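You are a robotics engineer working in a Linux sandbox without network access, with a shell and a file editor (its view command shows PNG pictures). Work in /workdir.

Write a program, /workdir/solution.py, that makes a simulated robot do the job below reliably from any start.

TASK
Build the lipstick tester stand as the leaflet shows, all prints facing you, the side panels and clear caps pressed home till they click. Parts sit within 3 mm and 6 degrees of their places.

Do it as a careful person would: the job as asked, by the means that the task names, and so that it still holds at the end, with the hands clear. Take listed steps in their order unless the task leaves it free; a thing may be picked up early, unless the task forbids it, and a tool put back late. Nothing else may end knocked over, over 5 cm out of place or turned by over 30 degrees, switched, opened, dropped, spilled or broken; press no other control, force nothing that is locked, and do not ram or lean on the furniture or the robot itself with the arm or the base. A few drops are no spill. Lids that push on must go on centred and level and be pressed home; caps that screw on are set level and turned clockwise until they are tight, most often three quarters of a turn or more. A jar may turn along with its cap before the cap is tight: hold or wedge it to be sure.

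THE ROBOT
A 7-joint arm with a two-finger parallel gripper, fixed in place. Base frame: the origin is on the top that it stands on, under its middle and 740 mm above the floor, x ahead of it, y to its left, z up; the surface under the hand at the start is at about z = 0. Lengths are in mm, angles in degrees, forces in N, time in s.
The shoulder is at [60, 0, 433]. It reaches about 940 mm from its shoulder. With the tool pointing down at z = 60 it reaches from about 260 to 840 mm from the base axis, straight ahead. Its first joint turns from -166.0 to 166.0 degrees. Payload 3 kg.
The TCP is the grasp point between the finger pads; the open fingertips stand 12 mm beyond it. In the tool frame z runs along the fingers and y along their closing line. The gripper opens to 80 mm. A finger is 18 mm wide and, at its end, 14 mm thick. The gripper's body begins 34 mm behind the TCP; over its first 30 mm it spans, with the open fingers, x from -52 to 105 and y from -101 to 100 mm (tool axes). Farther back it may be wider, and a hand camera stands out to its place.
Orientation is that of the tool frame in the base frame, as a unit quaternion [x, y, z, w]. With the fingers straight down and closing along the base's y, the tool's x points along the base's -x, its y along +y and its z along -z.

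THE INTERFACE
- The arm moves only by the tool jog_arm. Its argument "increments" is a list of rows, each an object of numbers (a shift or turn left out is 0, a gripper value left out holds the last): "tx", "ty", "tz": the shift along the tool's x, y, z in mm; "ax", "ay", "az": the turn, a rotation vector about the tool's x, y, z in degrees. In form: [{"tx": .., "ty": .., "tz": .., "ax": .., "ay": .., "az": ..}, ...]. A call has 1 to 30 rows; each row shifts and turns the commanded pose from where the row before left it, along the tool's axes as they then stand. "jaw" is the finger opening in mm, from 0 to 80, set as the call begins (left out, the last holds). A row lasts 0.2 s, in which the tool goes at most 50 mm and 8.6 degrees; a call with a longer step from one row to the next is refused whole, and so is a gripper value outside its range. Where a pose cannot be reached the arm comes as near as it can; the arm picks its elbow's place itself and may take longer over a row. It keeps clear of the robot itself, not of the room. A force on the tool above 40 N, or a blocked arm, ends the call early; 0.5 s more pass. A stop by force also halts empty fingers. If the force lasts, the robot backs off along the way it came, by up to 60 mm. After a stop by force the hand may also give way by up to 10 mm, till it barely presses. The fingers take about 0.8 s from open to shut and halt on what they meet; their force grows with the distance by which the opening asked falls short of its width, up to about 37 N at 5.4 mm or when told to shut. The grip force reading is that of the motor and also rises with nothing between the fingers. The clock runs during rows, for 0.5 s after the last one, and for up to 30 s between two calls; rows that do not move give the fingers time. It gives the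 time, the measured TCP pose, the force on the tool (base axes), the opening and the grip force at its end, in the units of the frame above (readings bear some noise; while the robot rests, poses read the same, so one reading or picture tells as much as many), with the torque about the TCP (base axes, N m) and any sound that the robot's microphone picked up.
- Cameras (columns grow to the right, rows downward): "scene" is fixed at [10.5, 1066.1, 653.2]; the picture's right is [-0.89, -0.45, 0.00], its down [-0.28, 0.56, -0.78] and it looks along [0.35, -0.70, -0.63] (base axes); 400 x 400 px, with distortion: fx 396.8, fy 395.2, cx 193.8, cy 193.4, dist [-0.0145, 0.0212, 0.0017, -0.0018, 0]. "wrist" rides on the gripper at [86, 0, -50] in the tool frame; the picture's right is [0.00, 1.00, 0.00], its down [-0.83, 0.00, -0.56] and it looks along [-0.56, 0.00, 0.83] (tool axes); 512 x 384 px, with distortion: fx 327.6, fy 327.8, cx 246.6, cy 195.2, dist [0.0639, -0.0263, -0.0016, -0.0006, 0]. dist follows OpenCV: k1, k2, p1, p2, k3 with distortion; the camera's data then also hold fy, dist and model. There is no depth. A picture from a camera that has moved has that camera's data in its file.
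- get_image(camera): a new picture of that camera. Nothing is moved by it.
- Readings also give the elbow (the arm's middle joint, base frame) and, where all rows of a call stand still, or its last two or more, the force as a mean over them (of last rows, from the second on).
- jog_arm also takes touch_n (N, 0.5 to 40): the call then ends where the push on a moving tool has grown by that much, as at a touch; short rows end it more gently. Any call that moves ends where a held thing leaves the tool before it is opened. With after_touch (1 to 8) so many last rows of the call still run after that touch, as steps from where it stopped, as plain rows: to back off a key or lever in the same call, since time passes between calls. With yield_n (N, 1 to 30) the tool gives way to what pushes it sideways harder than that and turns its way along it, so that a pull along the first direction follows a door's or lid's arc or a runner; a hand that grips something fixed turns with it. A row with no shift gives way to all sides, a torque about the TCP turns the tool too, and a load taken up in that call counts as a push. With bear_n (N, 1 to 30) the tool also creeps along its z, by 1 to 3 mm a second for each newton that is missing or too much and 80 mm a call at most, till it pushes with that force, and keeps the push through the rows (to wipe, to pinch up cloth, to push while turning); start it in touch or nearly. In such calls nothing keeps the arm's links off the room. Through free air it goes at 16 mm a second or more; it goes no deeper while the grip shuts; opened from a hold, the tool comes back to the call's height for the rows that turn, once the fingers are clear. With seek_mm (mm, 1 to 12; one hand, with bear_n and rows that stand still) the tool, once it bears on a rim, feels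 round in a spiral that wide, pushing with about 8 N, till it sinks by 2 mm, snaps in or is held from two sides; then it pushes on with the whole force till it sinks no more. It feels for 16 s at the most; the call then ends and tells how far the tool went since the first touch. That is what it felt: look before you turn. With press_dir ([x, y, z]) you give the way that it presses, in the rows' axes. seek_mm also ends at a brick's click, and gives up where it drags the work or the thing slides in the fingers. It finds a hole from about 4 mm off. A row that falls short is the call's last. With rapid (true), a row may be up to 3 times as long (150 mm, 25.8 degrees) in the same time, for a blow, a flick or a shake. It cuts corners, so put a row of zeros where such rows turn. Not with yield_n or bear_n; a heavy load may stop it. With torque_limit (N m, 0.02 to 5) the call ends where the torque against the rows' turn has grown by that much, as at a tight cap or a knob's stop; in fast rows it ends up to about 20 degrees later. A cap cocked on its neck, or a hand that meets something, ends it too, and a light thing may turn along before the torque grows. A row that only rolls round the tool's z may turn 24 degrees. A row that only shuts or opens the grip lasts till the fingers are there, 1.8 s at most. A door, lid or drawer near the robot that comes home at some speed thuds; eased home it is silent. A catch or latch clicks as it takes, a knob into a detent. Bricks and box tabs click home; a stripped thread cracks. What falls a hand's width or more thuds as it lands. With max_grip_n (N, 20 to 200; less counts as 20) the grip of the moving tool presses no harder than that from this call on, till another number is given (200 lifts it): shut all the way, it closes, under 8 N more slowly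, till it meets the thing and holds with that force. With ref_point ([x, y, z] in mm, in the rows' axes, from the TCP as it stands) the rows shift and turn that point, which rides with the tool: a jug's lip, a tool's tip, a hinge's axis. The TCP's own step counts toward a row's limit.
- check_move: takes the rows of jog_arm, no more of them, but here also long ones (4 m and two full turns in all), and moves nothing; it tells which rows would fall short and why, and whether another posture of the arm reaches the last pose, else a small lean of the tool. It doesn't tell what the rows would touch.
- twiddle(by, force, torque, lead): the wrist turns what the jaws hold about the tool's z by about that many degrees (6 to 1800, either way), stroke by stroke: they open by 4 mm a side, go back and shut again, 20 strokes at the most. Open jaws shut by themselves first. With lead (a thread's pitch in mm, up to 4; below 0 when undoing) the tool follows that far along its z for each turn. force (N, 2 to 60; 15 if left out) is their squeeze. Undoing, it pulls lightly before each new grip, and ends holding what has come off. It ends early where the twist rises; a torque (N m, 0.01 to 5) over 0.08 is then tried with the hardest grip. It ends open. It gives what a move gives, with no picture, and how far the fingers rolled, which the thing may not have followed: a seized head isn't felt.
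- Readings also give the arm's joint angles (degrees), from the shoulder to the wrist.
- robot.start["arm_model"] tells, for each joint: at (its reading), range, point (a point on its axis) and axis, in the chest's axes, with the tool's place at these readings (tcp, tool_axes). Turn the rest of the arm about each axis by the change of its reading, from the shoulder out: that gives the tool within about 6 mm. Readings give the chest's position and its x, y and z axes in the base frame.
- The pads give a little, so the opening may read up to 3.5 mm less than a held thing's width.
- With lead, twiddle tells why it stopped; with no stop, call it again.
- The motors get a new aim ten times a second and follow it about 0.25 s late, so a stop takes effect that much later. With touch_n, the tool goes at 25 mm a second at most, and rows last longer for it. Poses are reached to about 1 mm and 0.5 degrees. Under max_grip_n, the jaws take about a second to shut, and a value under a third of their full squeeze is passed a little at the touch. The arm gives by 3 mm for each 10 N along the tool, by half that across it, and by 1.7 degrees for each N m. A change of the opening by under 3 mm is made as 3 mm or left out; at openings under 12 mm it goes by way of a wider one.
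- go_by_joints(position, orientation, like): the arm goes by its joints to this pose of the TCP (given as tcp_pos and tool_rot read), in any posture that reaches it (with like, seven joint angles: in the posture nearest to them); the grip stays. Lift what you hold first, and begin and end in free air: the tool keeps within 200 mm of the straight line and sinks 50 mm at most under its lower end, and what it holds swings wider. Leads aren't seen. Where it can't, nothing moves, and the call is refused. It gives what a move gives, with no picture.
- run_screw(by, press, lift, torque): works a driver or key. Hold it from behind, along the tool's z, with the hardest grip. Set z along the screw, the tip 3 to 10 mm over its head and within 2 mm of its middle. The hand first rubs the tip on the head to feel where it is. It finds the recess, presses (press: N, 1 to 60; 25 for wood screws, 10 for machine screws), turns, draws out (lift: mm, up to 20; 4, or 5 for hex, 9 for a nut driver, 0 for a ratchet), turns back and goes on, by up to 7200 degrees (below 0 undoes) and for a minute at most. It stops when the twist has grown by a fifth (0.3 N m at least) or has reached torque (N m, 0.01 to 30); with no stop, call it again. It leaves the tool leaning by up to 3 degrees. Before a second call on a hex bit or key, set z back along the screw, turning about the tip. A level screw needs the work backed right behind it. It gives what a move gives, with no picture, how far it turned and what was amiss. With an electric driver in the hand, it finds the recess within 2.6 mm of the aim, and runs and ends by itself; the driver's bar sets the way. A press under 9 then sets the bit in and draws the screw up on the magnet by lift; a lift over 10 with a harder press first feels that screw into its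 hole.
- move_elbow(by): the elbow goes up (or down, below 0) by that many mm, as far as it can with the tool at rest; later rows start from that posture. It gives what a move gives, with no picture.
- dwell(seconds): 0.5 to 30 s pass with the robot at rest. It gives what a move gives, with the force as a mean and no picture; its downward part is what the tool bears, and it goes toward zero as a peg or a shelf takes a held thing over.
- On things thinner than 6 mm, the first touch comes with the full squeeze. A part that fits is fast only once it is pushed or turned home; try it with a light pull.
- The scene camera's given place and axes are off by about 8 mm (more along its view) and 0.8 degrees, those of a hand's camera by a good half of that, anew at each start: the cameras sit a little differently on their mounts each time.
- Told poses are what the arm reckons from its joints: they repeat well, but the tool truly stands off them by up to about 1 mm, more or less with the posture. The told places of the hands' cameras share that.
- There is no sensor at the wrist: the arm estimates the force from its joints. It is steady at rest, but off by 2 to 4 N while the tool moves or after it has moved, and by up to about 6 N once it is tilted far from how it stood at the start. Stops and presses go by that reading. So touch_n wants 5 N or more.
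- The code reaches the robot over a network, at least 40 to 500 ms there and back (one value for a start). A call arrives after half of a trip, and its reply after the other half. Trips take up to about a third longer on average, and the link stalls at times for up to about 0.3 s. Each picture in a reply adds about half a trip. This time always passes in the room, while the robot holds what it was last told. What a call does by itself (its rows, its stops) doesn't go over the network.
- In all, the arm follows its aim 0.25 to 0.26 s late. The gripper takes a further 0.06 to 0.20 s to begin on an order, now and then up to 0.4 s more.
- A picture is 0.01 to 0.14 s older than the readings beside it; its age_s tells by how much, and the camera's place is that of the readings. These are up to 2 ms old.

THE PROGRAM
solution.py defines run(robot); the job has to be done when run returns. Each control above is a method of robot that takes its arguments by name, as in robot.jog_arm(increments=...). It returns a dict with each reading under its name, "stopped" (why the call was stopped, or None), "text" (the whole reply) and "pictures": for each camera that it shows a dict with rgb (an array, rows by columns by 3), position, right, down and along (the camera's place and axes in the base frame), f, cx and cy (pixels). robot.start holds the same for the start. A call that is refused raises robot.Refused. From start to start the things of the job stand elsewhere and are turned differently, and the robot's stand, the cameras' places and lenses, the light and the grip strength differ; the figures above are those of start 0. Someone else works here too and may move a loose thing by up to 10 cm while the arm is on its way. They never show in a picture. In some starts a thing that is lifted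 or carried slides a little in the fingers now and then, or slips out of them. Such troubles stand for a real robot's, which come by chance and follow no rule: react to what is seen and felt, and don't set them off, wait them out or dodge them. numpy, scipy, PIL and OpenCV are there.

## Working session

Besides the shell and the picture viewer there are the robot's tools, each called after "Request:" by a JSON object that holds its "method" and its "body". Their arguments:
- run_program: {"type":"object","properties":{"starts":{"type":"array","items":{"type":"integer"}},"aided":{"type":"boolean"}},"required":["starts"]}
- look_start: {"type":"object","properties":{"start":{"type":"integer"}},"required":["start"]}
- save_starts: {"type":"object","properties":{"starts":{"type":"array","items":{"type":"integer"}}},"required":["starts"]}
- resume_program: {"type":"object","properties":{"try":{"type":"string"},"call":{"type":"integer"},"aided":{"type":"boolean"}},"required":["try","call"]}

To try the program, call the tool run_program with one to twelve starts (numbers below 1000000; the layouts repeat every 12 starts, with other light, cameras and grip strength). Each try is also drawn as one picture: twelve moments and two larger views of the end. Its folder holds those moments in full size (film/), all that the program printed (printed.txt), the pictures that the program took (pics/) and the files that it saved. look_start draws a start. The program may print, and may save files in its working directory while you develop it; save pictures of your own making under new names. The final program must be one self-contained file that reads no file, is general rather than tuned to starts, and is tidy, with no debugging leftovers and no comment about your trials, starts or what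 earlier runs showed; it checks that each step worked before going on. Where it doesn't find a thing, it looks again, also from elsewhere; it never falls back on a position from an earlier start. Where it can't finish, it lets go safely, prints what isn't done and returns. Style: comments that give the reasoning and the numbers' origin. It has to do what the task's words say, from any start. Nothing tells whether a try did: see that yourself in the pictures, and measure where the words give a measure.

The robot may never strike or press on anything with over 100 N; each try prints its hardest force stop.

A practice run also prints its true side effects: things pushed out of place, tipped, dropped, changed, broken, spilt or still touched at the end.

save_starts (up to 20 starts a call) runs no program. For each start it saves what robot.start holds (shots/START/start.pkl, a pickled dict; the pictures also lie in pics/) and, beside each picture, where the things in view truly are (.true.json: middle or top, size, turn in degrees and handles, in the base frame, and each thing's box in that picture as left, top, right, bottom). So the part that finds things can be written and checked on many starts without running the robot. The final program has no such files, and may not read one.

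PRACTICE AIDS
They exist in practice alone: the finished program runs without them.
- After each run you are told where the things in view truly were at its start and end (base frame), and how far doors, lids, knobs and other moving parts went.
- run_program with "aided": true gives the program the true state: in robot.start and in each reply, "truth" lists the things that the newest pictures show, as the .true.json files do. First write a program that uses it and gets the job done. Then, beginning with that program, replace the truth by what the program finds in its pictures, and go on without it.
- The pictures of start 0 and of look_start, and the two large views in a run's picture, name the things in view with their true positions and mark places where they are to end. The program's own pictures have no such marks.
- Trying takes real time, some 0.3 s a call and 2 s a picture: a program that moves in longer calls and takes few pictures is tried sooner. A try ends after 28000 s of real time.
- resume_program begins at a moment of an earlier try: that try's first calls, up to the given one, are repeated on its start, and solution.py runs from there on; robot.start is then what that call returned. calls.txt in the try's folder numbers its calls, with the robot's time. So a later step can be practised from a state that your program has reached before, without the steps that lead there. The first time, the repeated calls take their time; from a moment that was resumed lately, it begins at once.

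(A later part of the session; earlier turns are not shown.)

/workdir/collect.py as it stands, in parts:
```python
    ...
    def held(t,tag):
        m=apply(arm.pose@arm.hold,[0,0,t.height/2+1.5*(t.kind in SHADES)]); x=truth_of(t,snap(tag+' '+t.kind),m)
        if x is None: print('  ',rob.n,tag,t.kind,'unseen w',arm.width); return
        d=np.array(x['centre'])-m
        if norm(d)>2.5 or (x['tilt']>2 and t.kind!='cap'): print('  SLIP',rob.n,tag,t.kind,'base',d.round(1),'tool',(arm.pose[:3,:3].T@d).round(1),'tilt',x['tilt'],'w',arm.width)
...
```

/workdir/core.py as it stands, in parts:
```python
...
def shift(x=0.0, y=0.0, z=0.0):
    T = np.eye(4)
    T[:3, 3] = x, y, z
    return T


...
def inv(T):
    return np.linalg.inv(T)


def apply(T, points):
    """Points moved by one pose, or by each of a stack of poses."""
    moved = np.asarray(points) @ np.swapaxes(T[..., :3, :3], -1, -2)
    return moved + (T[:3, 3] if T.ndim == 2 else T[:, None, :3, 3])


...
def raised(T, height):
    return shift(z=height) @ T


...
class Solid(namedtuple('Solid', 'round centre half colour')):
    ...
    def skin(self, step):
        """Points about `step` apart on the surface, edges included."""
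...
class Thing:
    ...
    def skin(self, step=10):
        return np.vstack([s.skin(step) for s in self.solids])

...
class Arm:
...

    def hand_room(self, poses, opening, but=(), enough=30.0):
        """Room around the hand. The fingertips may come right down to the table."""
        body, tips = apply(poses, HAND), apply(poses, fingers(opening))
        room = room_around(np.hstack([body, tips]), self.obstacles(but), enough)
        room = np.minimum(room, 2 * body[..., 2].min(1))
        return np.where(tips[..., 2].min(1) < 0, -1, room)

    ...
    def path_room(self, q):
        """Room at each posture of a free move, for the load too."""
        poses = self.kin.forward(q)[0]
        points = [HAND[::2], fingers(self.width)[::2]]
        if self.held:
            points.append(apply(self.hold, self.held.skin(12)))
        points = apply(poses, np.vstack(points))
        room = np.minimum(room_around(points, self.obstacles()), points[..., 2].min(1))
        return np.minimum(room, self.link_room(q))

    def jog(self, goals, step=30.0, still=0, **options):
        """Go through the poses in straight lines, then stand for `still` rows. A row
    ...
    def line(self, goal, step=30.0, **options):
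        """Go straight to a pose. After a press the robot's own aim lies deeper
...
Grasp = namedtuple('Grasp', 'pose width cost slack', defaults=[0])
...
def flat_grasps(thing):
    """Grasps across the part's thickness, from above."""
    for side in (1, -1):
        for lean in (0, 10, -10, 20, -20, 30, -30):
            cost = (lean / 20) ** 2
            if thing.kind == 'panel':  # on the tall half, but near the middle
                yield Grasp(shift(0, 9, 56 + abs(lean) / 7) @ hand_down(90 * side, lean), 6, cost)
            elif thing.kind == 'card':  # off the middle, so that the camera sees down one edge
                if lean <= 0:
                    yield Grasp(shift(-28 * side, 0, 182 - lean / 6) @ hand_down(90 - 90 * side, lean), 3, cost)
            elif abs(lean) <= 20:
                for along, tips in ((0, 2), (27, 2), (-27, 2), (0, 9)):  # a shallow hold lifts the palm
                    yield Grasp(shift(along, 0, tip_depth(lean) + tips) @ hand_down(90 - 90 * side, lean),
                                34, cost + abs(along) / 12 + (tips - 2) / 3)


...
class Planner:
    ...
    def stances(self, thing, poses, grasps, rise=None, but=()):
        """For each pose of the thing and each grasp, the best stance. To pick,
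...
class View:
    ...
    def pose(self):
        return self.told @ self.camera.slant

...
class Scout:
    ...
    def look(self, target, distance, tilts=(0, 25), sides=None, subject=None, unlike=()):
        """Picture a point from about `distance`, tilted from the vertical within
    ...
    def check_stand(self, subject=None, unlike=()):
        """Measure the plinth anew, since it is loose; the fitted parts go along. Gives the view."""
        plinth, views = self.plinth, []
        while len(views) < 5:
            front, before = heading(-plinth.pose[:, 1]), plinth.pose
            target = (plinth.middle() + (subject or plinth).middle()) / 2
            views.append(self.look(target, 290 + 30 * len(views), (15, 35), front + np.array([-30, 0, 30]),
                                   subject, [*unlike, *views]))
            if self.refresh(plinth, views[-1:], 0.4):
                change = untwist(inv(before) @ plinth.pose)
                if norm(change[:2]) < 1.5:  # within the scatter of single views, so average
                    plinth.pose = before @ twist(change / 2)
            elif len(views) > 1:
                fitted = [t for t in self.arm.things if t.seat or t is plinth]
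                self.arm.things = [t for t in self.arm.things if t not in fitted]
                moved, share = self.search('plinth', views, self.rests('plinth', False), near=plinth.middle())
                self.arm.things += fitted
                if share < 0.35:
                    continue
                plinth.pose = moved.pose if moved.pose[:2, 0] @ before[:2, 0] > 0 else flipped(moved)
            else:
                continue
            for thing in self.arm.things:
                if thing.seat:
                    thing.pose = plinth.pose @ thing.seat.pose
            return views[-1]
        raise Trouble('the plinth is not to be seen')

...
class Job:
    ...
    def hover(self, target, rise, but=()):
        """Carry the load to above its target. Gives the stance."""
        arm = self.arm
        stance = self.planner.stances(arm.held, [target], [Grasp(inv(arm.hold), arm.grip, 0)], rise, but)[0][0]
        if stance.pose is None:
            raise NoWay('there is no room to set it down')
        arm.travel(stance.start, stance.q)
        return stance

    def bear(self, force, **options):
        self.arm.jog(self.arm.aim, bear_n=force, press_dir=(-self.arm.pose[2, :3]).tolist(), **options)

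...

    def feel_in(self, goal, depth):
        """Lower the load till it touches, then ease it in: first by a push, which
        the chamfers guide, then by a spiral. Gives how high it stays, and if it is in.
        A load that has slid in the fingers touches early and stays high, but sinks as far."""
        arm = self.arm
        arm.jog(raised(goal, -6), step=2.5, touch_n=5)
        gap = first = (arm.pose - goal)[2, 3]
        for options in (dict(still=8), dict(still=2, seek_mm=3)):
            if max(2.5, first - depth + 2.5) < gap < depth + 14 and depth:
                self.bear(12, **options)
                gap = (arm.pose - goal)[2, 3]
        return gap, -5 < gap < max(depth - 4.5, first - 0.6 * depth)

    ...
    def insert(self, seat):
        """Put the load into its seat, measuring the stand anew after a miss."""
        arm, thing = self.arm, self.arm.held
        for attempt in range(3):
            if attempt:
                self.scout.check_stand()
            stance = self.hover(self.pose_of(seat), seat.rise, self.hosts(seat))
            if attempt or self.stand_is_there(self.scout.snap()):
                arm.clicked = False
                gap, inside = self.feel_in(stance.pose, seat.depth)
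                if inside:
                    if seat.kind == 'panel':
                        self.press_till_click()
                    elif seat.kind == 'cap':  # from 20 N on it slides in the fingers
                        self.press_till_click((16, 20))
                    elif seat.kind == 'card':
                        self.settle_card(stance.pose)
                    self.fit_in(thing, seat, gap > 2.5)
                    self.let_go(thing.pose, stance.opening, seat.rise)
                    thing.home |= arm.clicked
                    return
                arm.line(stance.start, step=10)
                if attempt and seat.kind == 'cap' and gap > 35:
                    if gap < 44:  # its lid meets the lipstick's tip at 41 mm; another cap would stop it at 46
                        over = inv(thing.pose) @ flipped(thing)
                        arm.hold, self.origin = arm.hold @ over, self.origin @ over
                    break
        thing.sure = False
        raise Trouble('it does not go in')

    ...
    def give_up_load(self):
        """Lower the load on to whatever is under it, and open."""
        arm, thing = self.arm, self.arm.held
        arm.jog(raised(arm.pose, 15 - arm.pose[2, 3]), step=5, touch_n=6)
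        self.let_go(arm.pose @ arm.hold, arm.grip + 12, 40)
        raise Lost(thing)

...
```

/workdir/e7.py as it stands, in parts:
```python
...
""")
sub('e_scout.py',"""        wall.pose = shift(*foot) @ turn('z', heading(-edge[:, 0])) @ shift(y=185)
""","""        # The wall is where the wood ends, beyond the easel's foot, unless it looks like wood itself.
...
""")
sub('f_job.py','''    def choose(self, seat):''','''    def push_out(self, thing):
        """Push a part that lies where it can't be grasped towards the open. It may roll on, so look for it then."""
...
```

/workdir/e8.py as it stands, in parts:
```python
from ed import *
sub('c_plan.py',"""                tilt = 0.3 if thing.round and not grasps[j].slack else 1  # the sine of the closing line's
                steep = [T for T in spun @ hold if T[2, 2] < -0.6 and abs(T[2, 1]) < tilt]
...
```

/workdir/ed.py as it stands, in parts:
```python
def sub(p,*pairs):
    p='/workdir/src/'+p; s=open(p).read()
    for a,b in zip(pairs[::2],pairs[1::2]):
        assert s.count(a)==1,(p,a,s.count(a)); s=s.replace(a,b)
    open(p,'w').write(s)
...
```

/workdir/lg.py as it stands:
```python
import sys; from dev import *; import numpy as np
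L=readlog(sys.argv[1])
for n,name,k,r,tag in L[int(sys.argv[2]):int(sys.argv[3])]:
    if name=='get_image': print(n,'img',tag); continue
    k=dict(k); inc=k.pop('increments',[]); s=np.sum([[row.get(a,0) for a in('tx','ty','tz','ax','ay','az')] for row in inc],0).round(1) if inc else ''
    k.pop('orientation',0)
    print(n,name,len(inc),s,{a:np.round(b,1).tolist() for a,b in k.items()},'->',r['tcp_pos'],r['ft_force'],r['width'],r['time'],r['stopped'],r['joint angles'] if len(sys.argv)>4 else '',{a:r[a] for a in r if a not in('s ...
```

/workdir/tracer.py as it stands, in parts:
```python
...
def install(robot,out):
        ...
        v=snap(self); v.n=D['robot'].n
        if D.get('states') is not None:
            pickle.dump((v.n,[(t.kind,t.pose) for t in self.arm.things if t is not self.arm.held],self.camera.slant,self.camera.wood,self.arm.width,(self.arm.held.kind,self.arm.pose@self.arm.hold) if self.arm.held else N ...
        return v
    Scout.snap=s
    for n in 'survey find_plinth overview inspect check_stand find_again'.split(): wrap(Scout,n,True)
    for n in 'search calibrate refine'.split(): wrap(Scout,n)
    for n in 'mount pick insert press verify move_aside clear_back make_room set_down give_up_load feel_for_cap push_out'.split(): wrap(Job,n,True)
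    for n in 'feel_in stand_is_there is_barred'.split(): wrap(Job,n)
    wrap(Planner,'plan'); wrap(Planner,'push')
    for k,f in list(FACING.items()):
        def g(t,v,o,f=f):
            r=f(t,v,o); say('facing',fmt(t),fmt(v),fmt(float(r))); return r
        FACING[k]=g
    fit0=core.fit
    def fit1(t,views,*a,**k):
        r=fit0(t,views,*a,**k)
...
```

```bash
cd /workdir && python3 lg.py runs/058_start90 622 642 | cut -c1-220; echo; python3 lg.py runs/058_start98 664 680 | cut -c1-220
```

```text
622 jog_arm 1 [  7.    0.5 -19.    0.    0.1  -0. ] {} -> [304.5, -204.8, 229.3] [1.6, -0.4, -2.7] 2.2 1161.2 None  {}
623 go_by_joints 0  {'position': [543.0, -8.4, 225.3], 'like': [2.3, 15.8, 0.4, 129.5, -17.4, 51.0, -29.5]} -> [543.3, -8.5, 225.0] [1.4, 2.7, -1.6] 2.2 1163.3 None  {}
624 jog_arm 1 [0. 0. 0. 0. 0. 0.] {} -> [543.2, -9.4, 225.1] [1.4, 2.8, -1.6] 2.2 1164.3 None  {}
625 img 
626 jog_arm 16 [-13.7  -0.   37.6   0.    0.    0. ] {'touch_n': 5} -> [543.0, -9.4, 224.6] [1.9, 0.2, -2.9] 2.2 1166.2 stopped in row 2: the force on the tool changed by as much as was asked; the commanded pose now lies
627 jog_arm 1 [-0.4  0.7 -0.9  0.2  0.1  0.1] {} -> [543.3, -7.5, 225.4] [2.9, 2.2, -3.1] 2.2 1167.2 None  {}
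628 go_by_joints 0  {'position': [305.2, -204.9, 244.1], 'like': [-34.9, -13.1, 0.7, 165.1, -31.1, 38.7, -47.6]} -> [305.0, -205.0, 244.1] [1.1, 1.4, -1.9] 2.2 1170.9 None  {}
629 jog_arm 1 [-6.8 -0.2 18.8  0.   0.   0. ] {} -> [304.7, -205.0, 223.9] [0.7, 1.8, -1.2] 2.2 1171.9 None  {}
630 jog_arm 17 [-14.   -0.5  38.5   0.    0.    0. ] {'touch_n': 5} -> [305.4, -205.3, 202.8] [0.3, 1.0, -1.6] 2.2 1175.0 stopped in row 11: the force on the tool changed by as much as was asked; the commanded pose now l
631 jog_arm 9 [-0.  0.  0.  0.  0.  0.] {'bear_n': 12, 'press_dir': [-0.3, -0.0, 0.9]} -> [305.5, -204.3, 187.0] [3.3, 2.4, 2.6] 2.2 1177.6 None  {}
632 jog_arm 2 [ 0.  0. -0.  0.  0.  0.] {'jaw': 14.6} -> [305.3, -204.2, 186.8] [4.2, 2.1, -0.8] 14.4 1179.5 None  {}
633 jog_arm 3 [ 12.4   0.6 -32.5   0.    0.    0. ] {} -> [304.6, -205.6, 220.0] [-0.6, 1.7, -2.3] 14.4 1180.9 None  {}
634 jog_arm 1 [  7.8  -0.4 -16.5  -0.   -0.6  -0.1] {} -> [303.1, -206.4, 238.8] [0.6, 2.3, -1.0] 14.4 1183.3 None  {}
635 go_by_joints 0  {'position': [318.1, -169.5, 287.0], 'like': [-24.5, -20.5, -1.1, 162.8, -23.0, 52.4, -15.1]} -> [318.1, -170.0, 287.4] [1.5, 3.0, -1.1] 14.4 1185.0 None  {}
636 go_by_joints 0  {'position': [320.5, -112.7, 335.5], 'like': [-15.4, -28.6, -0.3, 160.3, -14.1, 67.5, 17.6]} -> [320.7, -112.7, 334.9] [1.1, 2.9, -1.2] 14.4 1186.8 None  {}
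637 jog_arm 1 [-0.  0.  0.  0.  0.  0.] {} -> [320.7, -112.9, 334.8] [1.2, 3.0, -1.1] 14.4 1187.9 None  {}
638 img 
639 jog_arm 2 [-12.3 -48.1  -5.7  -9.8   3.2  -5.6] {} -> [315.0, -160.2, 347.8] [0.8, 0.5, -2.1] 14.4 1190.5 None  {}
640 img 
641 jog_arm 1 [ 1.1  0.3 -2.5  0.1 -0.1 -0. ] {} -> [315.0, -159.3, 350.7] [1.4, -0.1, -2.0] 14.4 1192.2 None  {}

664 jog_arm 2 [ -0.    0.3 -20.    0.    0.    0. ] {} -> [412.8, -153.8, 204.8] [0.8, 2.3, -0.6] 2.9 1260.5 None  {}
665 jog_arm 2 [ -0.4   0.6 -44.3  -0.   -0.   -0.1] {} -> [412.7, -153.7, 249.6] [1.0, 0.5, -2.1] 2.9 1263.0 None  {}
666 go_by_joints 0  {'position': [636.7, 45.1, 222.0], 'like': [4.5, 22.9, -0.0, 121.3, -0.0, 35.8, -34.8]} -> [635.8, 43.5, 221.9] [1.8, 0.9, -1.1] 2.5 1265.9 None  {}
667 jog_arm 1 [ 0. -0. -0.  0.  0.  0.] {} -> [636.1, 45.1, 221.9] [1.1, 1.7, -1.1] 2.5 1267.8 None  {}
668 img 
669 jog_arm 17 [ 0. -0. 40.  0.  0.  0.] {'touch_n': 5} -> [636.3, 45.4, 221.4] [1.1, -0.1, -0.1] 2.5 1269.8 stopped in row 3: the force on the tool changed by as much as was asked; the commanded pose now lies on the row
670 jog_arm 1 [-0.1 -0.5 -0.6 -0.1  0.1 -0.1] {} -> [637.4, 45.1, 221.8] [0.2, 0.4, -1.3] 2.5 1271.0 None  {}
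671 go_by_joints 0  {'position': [412.6, -154.1, 240.5], 'like': [-23.5, -5.2, -0.1, 158.6, 0.6, 27.2, -66.9]} -> [412.4, -154.0, 240.5] [3.3, 1.7, 0.3] 2.5 1274.4 None  {}
672 jog_arm 1 [ 0.  -0.3 20.   0.   0.   0. ] {} -> [415.3, -154.3, 227.0] [3.8, 4.0, 15.0] 2.5 1275.5 None  {}
673 jog_arm 1 [ 1.9  1.9  6.5 -0.2 -0.2 -0.2] {} -> [415.6, -153.8, 226.5] [6.6, 8.2, 28.5] 2.5 1276.5 None  {}
674 jog_arm 30 [  1.1  -0.5 147.6   0.    0.    0. ] {'touch_n': 6} -> [416.9, -154.1, 225.8] [1.4, 2.8, -0.7] 2.5 1277.8 stopped in row 2: the force on the tool passed its limit at 42 N (the readings are from after the 
675 jog_arm 2 [-0.  0.  0.  0.  0.  0.] {'jaw': 14.9} -> [417.2, -154.4, 225.9] [1.7, 4.4, 0.6] 14.8 1279.3 None  {'stops so far': '1, the hardest at 42 N'}
676 jog_arm 3 [ -0.3  -0.2 -40.1   0.1  -0.1  -0. ] {} -> [417.1, -155.5, 265.5] [2.7, 0.7, -1.1] 14.8 1280.8 None  {'stops so far': '1, the hardest at 42 N'}
677 jog_arm 1 [ 0.8 -0.7 -2.6  0.4 -0.3 -0. ] {} -> [417.6, -156.2, 268.4] [1.1, 1.8, 1.3] 14.8 1281.9 None  {'stops so far': '1, the hardest at 42 N'}
678 go_by_joints 0  {'position': [412.8, -245.0, 225.5], 'like': [-35.8, 12.5, 0.0, 133.7, 3.5, 57.3, -64.0]} -> [412.4, -245.4, 225.2] [2.8, 0.3, -0.6] 14.8 1283.9 None  {'stops so far': '1, the hardest at 42 N'}
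679 jog_arm 1 [ 0.  0. -0.  0.  0.  0.] {} -> [412.5, -245.0, 225.4] [2.8, 0.3, -0.6] 14.8 1285.0 None  {'stops so far': '1, the hardest at 42 N'}
```

```bash
cd /workdir && python3 - <<'EOF'
import glob,json,numpy as np
from PIL import Image,ImageDraw
def near(run,p):
    fs=sorted(glob.glob(f'runs/{run}/pics/*wrist.json'))[-45:]
    return fs
out=[]
for run,idx in (('058_start90',625),('058_start98',668),('058_start98',740)):
    calls=[l.split() for l in open(f'runs/{run}/calls.txt') if 'get_image' in l]
    fs=sorted(glob.glob(f'runs/{run}/pics/*wrist.png'))[1:]
    k=min(range(len(calls)),key=lambda i:abs(int(calls[i][0])-idx)); print(run,calls[k],fs[k],len(calls),len(fs))
    out.append(Image.open(fs[k]).convert('RGB'))
S=Image.new('RGB',(512*3,384))
for i,im in enumerate(out): S.paste(im,(512*i,0))
S.save('/tmp/a.png')
EOF
python3 lg.py runs/058_start90 616 622 | cut -c1-200;  python3 lg.py runs/058_start98 660 664 | cut -c1-200; python3 lg.py runs/058_start98 733 743 | cut -c1-200; python3 lg.py runs/058_start98 702 707 | cut -c1-200
```

```text
058_start90 ['624', '1164.7', 's', 'get_image'] runs/058_start90/pics/682_wrist.png 124 124
058_start98 ['668', '1268.1', 's', 'get_image'] runs/058_start98/pics/726_wrist.png 119 119
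058_start98 ['740', '1383.3', 's', 'get_image'] runs/058_start98/pics/800_wrist.png 119 119
616 jog_arm 1 [0. 0. 0. 0. 0. 0.] {} -> [320.5, -194.1, 240.5] [0.4, 1.8, 0.3] 14.8 1153.0 None  {}
617 img 
618 jog_arm 1 [-0.1  0.4 10.   0.1 -0.   0.1] {} -> [317.6, -195.7, 230.9] [1.6, -0.5, -2.3] 14.8 1154.7 None  {}
619 jog_arm 9 [-0.  0. 45.  0.  0.  0.] {'touch_n': 9} -> [305.3, -204.7, 189.2] [2.1, 0.9, 0.1] 14.8 1157.4 None  {}
620 jog_arm 2 [-0.  0. -0.  0.  0.  0.] {'jaw': 0.0, 'max_grip_n': 200} -> [305.2, -204.5, 189.2] [2.2, 1.6, 0.7] 2.6 1158.8 None  {}
621 jog_arm 2 [  6.8   0.2 -18.8   0.    0.    0. ] {} -> [305.0, -204.7, 209.3] [0.7, 2.4, -1.1] 2.6 1160.0 None  {}
660 img 
661 jog_arm 1 [-0.1  0.4 10.   0.1  0.   0.1] {} -> [413.1, -154.2, 230.0] [1.1, 3.5, 0.9] 14.8 1255.1 None  {}
662 jog_arm 9 [ 0.  0. 45.  0.  0.  0.] {'touch_n': 9} -> [413.0, -154.1, 185.1] [2.2, 1.5, 2.4] 14.8 1257.8 None  {}
663 jog_arm 2 [ 0. -0.  0.  0.  0.  0.] {'jaw': 0.0, 'max_grip_n': 200} -> [412.9, -154.0, 185.2] [1.6, 2.3, 1.7] 2.9 1259.3 None  {}
733 jog_arm 1 [ 0.2 -1.1 11.2 -0.4 -0.1 -0.1] {} -> [409.1, -152.0, 231.0] [2.2, 2.5, 0.6] 15.1 1373.0 None  {'stops so far': '1, the hardest at 42 N'}
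734 jog_arm 9 [-0.  0. 45.  0.  0.  0.] {'touch_n': 9} -> [409.8, -152.3, 186.7] [1.6, 1.6, -0.1] 15.1 1375.7 None  {'stops so far': '1, the hardest at 42 N'}
735 jog_arm 2 [-0.  0. -0.  0.  0.  0.] {'jaw': 0.0, 'max_grip_n': 200} -> [409.6, -152.2, 186.5] [1.5, 1.7, 0.0] 2.9 1377.2 None  {'stops so far': '1, the hardest at 42 N'}
736 jog_arm 2 [ -0.   -0.1 -20.    0.    0.    0. ] {} -> [409.2, -152.2, 206.7] [2.3, 2.6, 0.4] 2.9 1378.5 None  {'stops so far': '1, the hardest at 42 N'}
737 jog_arm 1 [  0.4   0.2 -20.3  -0.2   0.1   0. ] {} -> [408.8, -152.0, 226.7] [2.2, 2.4, 0.1] 2.9 1379.7 None  {'stops so far': '1, the hardest at 42 N'}
738 go_by_joints 0  {'position': [636.7, 45.1, 222.0], 'like': [4.5, 22.9, -0.0, 121.3, -0.0, 35.8, -34.8]} -> [637.2, 46.0, 222.0] [3.0, 0.7, -0.6] 2.9 1381.9 None  {'stops so far': '1, the hardest a
739 jog_arm 1 [ 0. -0. -0.  0.  0.  0.] {} -> [637.0, 45.0, 222.4] [1.9, 2.9, -2.5] 2.9 1383.0 None  {'stops so far': '1, the hardest at 42 N'}
740 img 
741 jog_arm 17 [ 0. -0. 40.  0.  0.  0.] {'touch_n': 5} -> [636.7, 45.3, 208.8] [0.3, 1.0, -0.4] 2.9 1385.8 stopped in row 7: the force on the tool changed by as much as was asked; the commanded pose 
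742 jog_arm 9 [ 0. -0.  0.  0.  0.  0.] {'bear_n': 12, 'press_dir': [-0.0, -0.0, 1.0]} -> [637.4, 44.1, 188.5] [-2.8, -1.3, 11.9] 2.9 1388.5 None  {'stops so far': '1, the hardest at 42 N'}
702 jog_arm 1 [-0.8 -1.2 10.6 -0.2  0.1  0.2] {} -> [532.6, -43.3, 213.3] [2.0, 1.7, 1.0] 14.8 1320.1 None  {'stops so far': '1, the hardest at 42 N'}
703 jog_arm 10 [-0. -0. 45.  0.  0.  0.] {'touch_n': 9} -> [507.8, -63.4, 181.5] [1.5, 2.2, 1.9] 14.8 1323.0 None  {'stops so far': '1, the hardest at 42 N'}
704 jog_arm 2 [-0. -0.  0.  0.  0.  0.] {'jaw': 0.0, 'max_grip_n': 200} -> [508.1, -63.5, 181.7] [1.2, 1.2, 2.1] 2.9 1324.8 None  {'stops so far': '1, the hardest at 42 N'}
705 jog_arm 2 [ 14.2   1.  -14.1   0.    0.    0. ] {} -> [508.2, -63.1, 201.5] [3.2, 0.2, -1.0] 4.0 1326.1 None  {'stops so far': '1, the hardest at 42 N'}
706 jog_arm 4 [ 77.5   5.7 -77.5   0.1  -0.2   0.2] {} -> [508.3, -63.0, 208.8] [2.4, 0.9, 0.1] 0.0 1330.9 stopped in row 1: the held thing left the tool; the commanded pose is now the measured one  {
```

View /tmp/a.png

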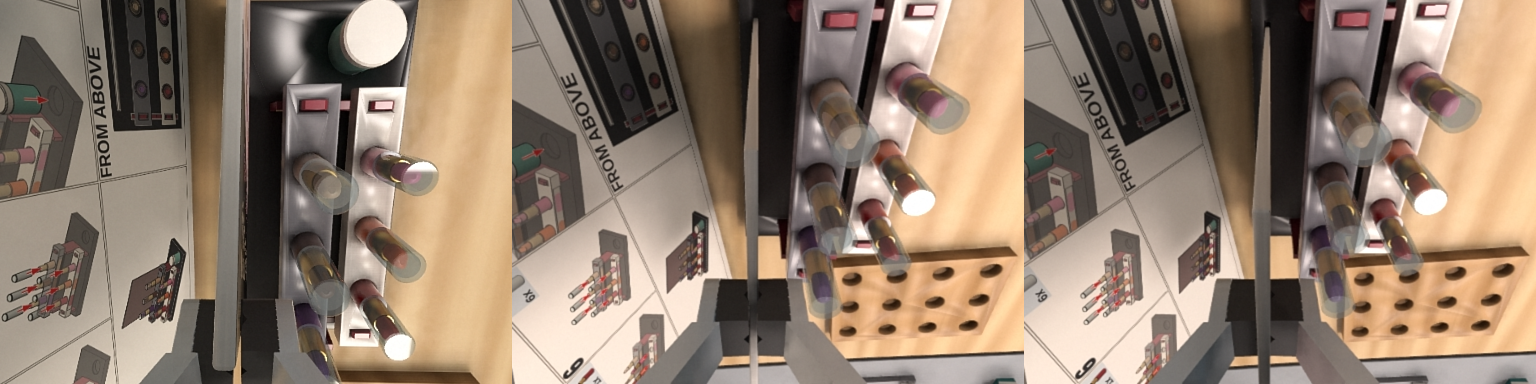

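```bash
cd /workdir && cat > e9.py <<'EOF'
from ed import *
sub('b_arm.py',"""        if self.held:
            points.append(apply(self.hold, self.held.skin(12)))
""","""        if self.held:
            points += [apply(self.hold, self.held.skin(12) - sag * Z) for sag in {0, self.sag()}]
""",
"""    def hand_room(self, poses""",'''    def sag(self):
        """How far the load may slide down and still be held. Only the card has so long a hold to lose."""
        return 25 if self.held and self.held.kind == 'card' else 0

    def hand_room(self, poses''')
sub('c_plan.py',"shift(-28 * side, 0, 182 - lean / 6)","shift(-28 * side, 0, 175 - 0.55 * lean)")
sub('e_scout.py',"""            views.append(self.look(target, 290 + 30 * len(views), (15, 35), front + np.array([-30, 0, 30]),
                                   subject, [*unlike, *views]))
""","""            far = 290 + 30 * len(views) + 6 * self.arm.sag()  # a held card needs 150 mm more
            views.append(self.look(target, far, (15, 35), front + np.array([-30, 0, 30]), subject, [*unlike, *views]))
""")
sub('f_job.py',"""        stance = self.planner.stances(arm.held, [target], [Grasp(inv(arm.hold), arm.grip, 0)], rise, but)[0][0]
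""","""        grasp = Grasp(inv(arm.hold), arm.grip, 0)
        stance = self.planner.stances(arm.held, [target], [grasp], rise + arm.sag(), but)[0][0]
""",
'''    def feel_in(self, goal, depth):''','''    def gauge_card(self, stance, depth):
        """The floor of the slot under a card that has slid in the fingers feels like its rim. So
        stand it on the flat before the slot, which also sets it square. Gives if it had slid."""
        arm, aside = self.arm, shift(*-9 * self.scout.plinth.pose[:3, 1])
        arm.line(aside @ stance.start)
        self.feel_in(raised(aside @ stance.pose, depth), 0)
        self.bear(10, still=14)
        slide = np.clip((arm.pose - stance.pose)[2, 3] - depth, -10, 30)
        arm.line(aside @ stance.start, step=10)
        arm.hold = arm.hold @ shift(z=-slide)
        return slide > 3

    def feel_in(self, goal, depth):''',
"""        arm, thing = self.arm, self.arm.held
        for attempt in range(3):
            if attempt:
                self.scout.check_stand()
""","""        arm, thing, slid = self.arm, self.arm.held, False
        for attempt in range(3):
            if attempt and not slid:
                self.scout.check_stand()
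""",
"""                arm.line(stance.start, step=10)
                if attempt and seat.kind == 'cap' and gap > 35:""","""                arm.line(stance.start, step=10)
                slid = seat.kind == 'card' and self.gauge_card(stance, seat.depth)
                if attempt and seat.kind == 'cap' and gap > 35:""",
"""        arm.jog(raised(arm.pose, 15 - arm.pose[2, 3]), step=5, touch_n=6)
""","""        arm.jog(raised(arm.pose, 15))  # it may be pressing on something already
        arm.jog(raised(arm.pose, 15 - arm.pose[2, 3]), step=5, touch_n=6)
""")
EOF
PYTHONPATH=. python3 e9.py && sh build.sh && awk 'length>120' core.py; sed -i "s/'feel_in stand_is_there/'gauge_card feel_in stand_is_there/" tracer.py; cat cardtest2.py; cat dev.py | head -50
```

```text
# dev: variants of settling the card
import core,tracer,numpy as np,dev
from core import *
def run(robot):
    r=dev.Log(robot); tracer.install(r,open('trace.txt','w'))
    job=Job(r); job.scout.survey(); seat=STEPS[-1][0]; arm=job.arm
    for k in range(4):
        if job.attempt(job.mount,seat): break
    card=job.fitted(seat); views=job.scout.inspect(card); card.seat=None
    way,rest=job.planner.plan(card,job.pose_of(seat),seat.rise,[],9)
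    job.pick(card,way,views); st=job.hover(job.pose_of(seat),seat.rise); job.scout.snap(); goal=st.pose; job.feel_in(goal,14); arm.held=None
    back=job.scout.plinth.pose[:3,1]
    def y():
        tr={dev.kind_of(t):t for t in r.truth}; P=dev.truth_pose(tr['plinth'])
        if P[:2,1]@P[:2,3]<0: P=P@turn('z',180)
        return int(round(apply(inv(P),tr['card']['centre'])[1]-60))
    res={}
    V=[(-7,2.5,1.5),(-7,1.2,1.5),(-7,0,1.5),(-7,1.2,.7),(-8.5,1.2,.7),(-5,1.2,.7)]
    for rep in range(7):
        for v in V:
            s=[y()]; arm.jaws(6); s.append(y())
            for step in v[:2]: arm.jog(shift(*step*back)@goal,step=v[2]); s.append(y())
            arm.jaws(15,still=5); s.append(y()); res.setdefault(v,[]).append(s)
            arm.jog(goal); arm.jaws(0,max_grip_n=200); arm.line(raised(goal,8)); job.feel_in(goal,14)
    for v in V: print(v,' '.join('%d,%d,%d,%d>%d'%tuple(s) for s in res[v]))
# development helpers: logging proxy and truth
import pickle,time,json
class Log:
    def __init__(s,robot,verbose=True):
        s._r=robot; s.start=robot.start; s.Refused=robot.Refused; s.n=0; s.verbose=verbose; s.last=robot.start; s.f=open('log.pkl','wb'); s.t0=time.time(); s.tag=''; s.err=open('refused.txt','w',buffering=1)
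        pickle.dump((0,'start',{},robot.start,''),s.f)
    def __getattr__(s,name):
        def call(**k):
            try: r=getattr(s._r,name)(**k)
            except s.Refused as e:
                print('REFUSED',name,s.last['tcp_pos'],s.last['joint angles'],{a:[round(x,1) for x in b] for a,b in k.items() if a in('position','like')},e,file=s.err); s.n+=1; pickle.dump((s.n,name,k,{'refused':str(e)},s.tag),s.f); raise
            s.n+=1; pickle.dump((s.n,name,k,r,s.tag),s.f); s.f.flush()
            if 'tcp_pos' in r: s.last=r
            if 'leant' in r['text']: print('LEANT',s.n,[a for a in r if 'leant' in a])
            if r.get('truth'): s.truth=r['truth']
            return r
        return call
def readlog(d):
    out=[]
    with open(d+'/log.pkl','rb') as f:
        while True:
            try: out.append(pickle.load(f))
            except Exception: return out
KIND={'lipstick stand plinth':'plinth','white tier bar':'white','grey tier bar':'grey','header card':'card','applicator pot':'pot','stepped side panel':'panel','clear lipstick cap':'cap','lipstick rack':'tray'}
def kind_of(t): return KIND.get(t['name'],t['name'].split()[0])
def truth_pose(t):
    from core import shift,turn
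    c=t['centre']
    if t['tilt']<20: return shift(c[0],c[1],t['foot_top_z'][0])@turn('z',t['yaw'])
    return shift(*c)@turn('z',t['yaw'])@turn('y',t['tilt'])@shift(z=-t['size'][2]/2)
def start_truth(n):
    T={}
    for c in('scene','wrist'):
        for t in json.load(open(f'/workdir/shots/{n%12}/pics/000_{c}.true.json'))['things']: T[(t['name'],tuple(t['centre']))]=t
    return list(T.values())
```

```bash
cd /workdir && ls && cat solution.py && cat build.sh && cat cardtest2.py && cat e9.py | head -200
```

```text
__pycache__
bak57
build.sh
cal0.npy
cal0.py
calall.py
calib.pkl
capdata.pkl
capdata.py
capf.pkl
capf.py
capg.py
caps.pkl
capview.py
cardtest.py
cardtest2.py
col.pkl
collect.py
core.py
core_final1.py
crop.py
crops.py
data.py
dev.py
droptest.py
e1.py
e2.py
e3.py
e4.py
e5.py
e6.py
e7.py
e8.py
e9.py
ed.py
ex.py
gain.pkl
geo.py
gmm.py
kin.py
lg.py
lib0.py
lip.pkl
lipdata.py
m1.py
nw.py
ov.py
pics
replay.py
runs
sheet.py
sheet2.py
shots
show.py
sim.py
simall.txt
simtr
sol_tracer.py
solution.py
src
src_bak_0250
st2.py
start0
stats.pkl
stats.py
t1.py
t10.py
t11.py
t12.py
t13.py
t14.py
t15.py
t16.py
t17.py
t18.py
t19.py
t2.py
t20.py
t21.py
t22.py
t23.py
t24.py
t25.py
t26.py
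t27.py
t28.py
t29.py
t3.py
t30.py
t31.py
t32.py
t33.py
t34.py
t35.py
t36.py
t37.py
t38.py
t39.py
t4.py
t40.py
t41.py
t42.py
t43.py
t44.py
t45.py
t46.py
t47.py
t48.py
t49.py
t5.py
t50.py
t51.py
t52.py
t53.py
t54.py
t6.py
t60.py
t61.py
t62.py
t63.py
t64.py
t65.py
t66.py
t67.py
t68.py
t69.py
t7.py
t70.py
t71.py
t8.pkl
t8.py
t9.py
tab.py
tr.sh
tracer.py
v
why.py
why.sh
import sys; sys.path.insert(0,'/workdir')
from tracer import run
cd /workdir; cat src/*.py > core.py
# dev: variants of settling the card
import core,tracer,numpy as np,dev
from core import *
def run(robot):
    r=dev.Log(robot); tracer.install(r,open('trace.txt','w'))
    job=Job(r); job.scout.survey(); seat=STEPS[-1][0]; arm=job.arm
    for k in range(4):
        if job.attempt(job.mount,seat): break
    card=job.fitted(seat); views=job.scout.inspect(card); card.seat=None
    way,rest=job.planner.plan(card,job.pose_of(seat),seat.rise,[],9)
    job.pick(card,way,views); st=job.hover(job.pose_of(seat),seat.rise); job.scout.snap(); goal=st.pose; job.feel_in(goal,14); arm.held=None
    back=job.scout.plinth.pose[:3,1]
    def y():
        tr={dev.kind_of(t):t for t in r.truth}; P=dev.truth_pose(tr['plinth'])
        if P[:2,1]@P[:2,3]<0: P=P@turn('z',180)
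        return int(round(apply(inv(P),tr['card']['centre'])[1]-60))
    res={}
    V=[(-7,2.5,1.5),(-7,1.2,1.5),(-7,0,1.5),(-7,1.2,.7),(-8.5,1.2,.7),(-5,1.2,.7)]
    for rep in range(7):
        for v in V:
            s=[y()]; arm.jaws(6); s.append(y())
            for step in v[:2]: arm.jog(shift(*step*back)@goal,step=v[2]); s.append(y())
            arm.jaws(15,still=5); s.append(y()); res.setdefault(v,[]).append(s)
            arm.jog(goal); arm.jaws(0,max_grip_n=200); arm.line(raised(goal,8)); job.feel_in(goal,14)
    for v in V: print(v,' '.join('%d,%d,%d,%d>%d'%tuple(s) for s in res[v]))
from ed import *
sub('b_arm.py',"""        if self.held:
            points.append(apply(self.hold, self.held.skin(12)))
""","""        if self.held:
            points += [apply(self.hold, self.held.skin(12) - sag * Z) for sag in {0, self.sag()}]
""",
"""    def hand_room(self, poses""",'''    def sag(self):
        """How far the load may slide down and still be held. Only the card has so long a hold to lose."""
        return 25 if self.held and self.held.kind == 'card' else 0

    def hand_room(self, poses''')
sub('c_plan.py',"shift(-28 * side, 0, 182 - lean / 6)","shift(-28 * side, 0, 175 - 0.55 * lean)")
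sub('e_scout.py',"""            views.append(self.look(target, 290 + 30 * len(views), (15, 35), front + np.array([-30, 0, 30]),
                                   subject, [*unlike, *views]))
""","""            far = 290 + 30 * len(views) + 6 * self.arm.sag()  # a held card needs 150 mm more
            views.append(self.look(target, far, (15, 35), front + np.array([-30, 0, 30]), subject, [*unlike, *views]))
""")
sub('f_job.py',"""        stance = self.planner.stances(arm.held, [target], [Grasp(inv(arm.hold), arm.grip, 0)], rise, but)[0][0]
""","""        grasp = Grasp(inv(arm.hold), arm.grip, 0)
        stance = self.planner.stances(arm.held, [target], [grasp], rise + arm.sag(), but)[0][0]
""",
'''    def feel_in(self, goal, depth):''','''    def gauge_card(self, stance, depth):
        """The floor of the slot under a card that has slid in the fingers feels like its rim. So
        stand it on the flat before the slot, which also sets it square. Gives if it had slid."""
        arm, aside = self.arm, shift(*-9 * self.scout.plinth.pose[:3, 1])
        arm.line(aside @ stance.start)
        self.feel_in(raised(aside @ stance.pose, depth), 0)
        self.bear(10, still=14)
        slide = np.clip((arm.pose - stance.pose)[2, 3] - depth, -10, 30)
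        arm.line(aside @ stance.start, step=10)
        arm.hold = arm.hold @ shift(z=-slide)
        return slide > 3

    def feel_in(self, goal, depth):''',
"""        arm, thing = self.arm, self.arm.held
        for attempt in range(3):
            if attempt:
                self.scout.check_stand()
""","""        arm, thing, slid = self.arm, self.arm.held, False
        for attempt in range(3):
            if attempt and not slid:
                self.scout.check_stand()
""",
"""                arm.line(stance.start, step=10)
                if attempt and seat.kind == 'cap' and gap > 35:""","""                arm.line(stance.start, step=10)
                slid = seat.kind == 'card' and self.gauge_card(stance, seat.depth)
                if attempt and seat.kind == 'cap' and gap > 35:""",
"""        arm.jog(raised(arm.pose, 15 - arm.pose[2, 3]), step=5, touch_n=6)
""","""        arm.jog(raised(arm.pose, 15))  # it may be pressing on something already
        arm.jog(raised(arm.pose, 15 - arm.pose[2, 3]), step=5, touch_n=6)
""")
```

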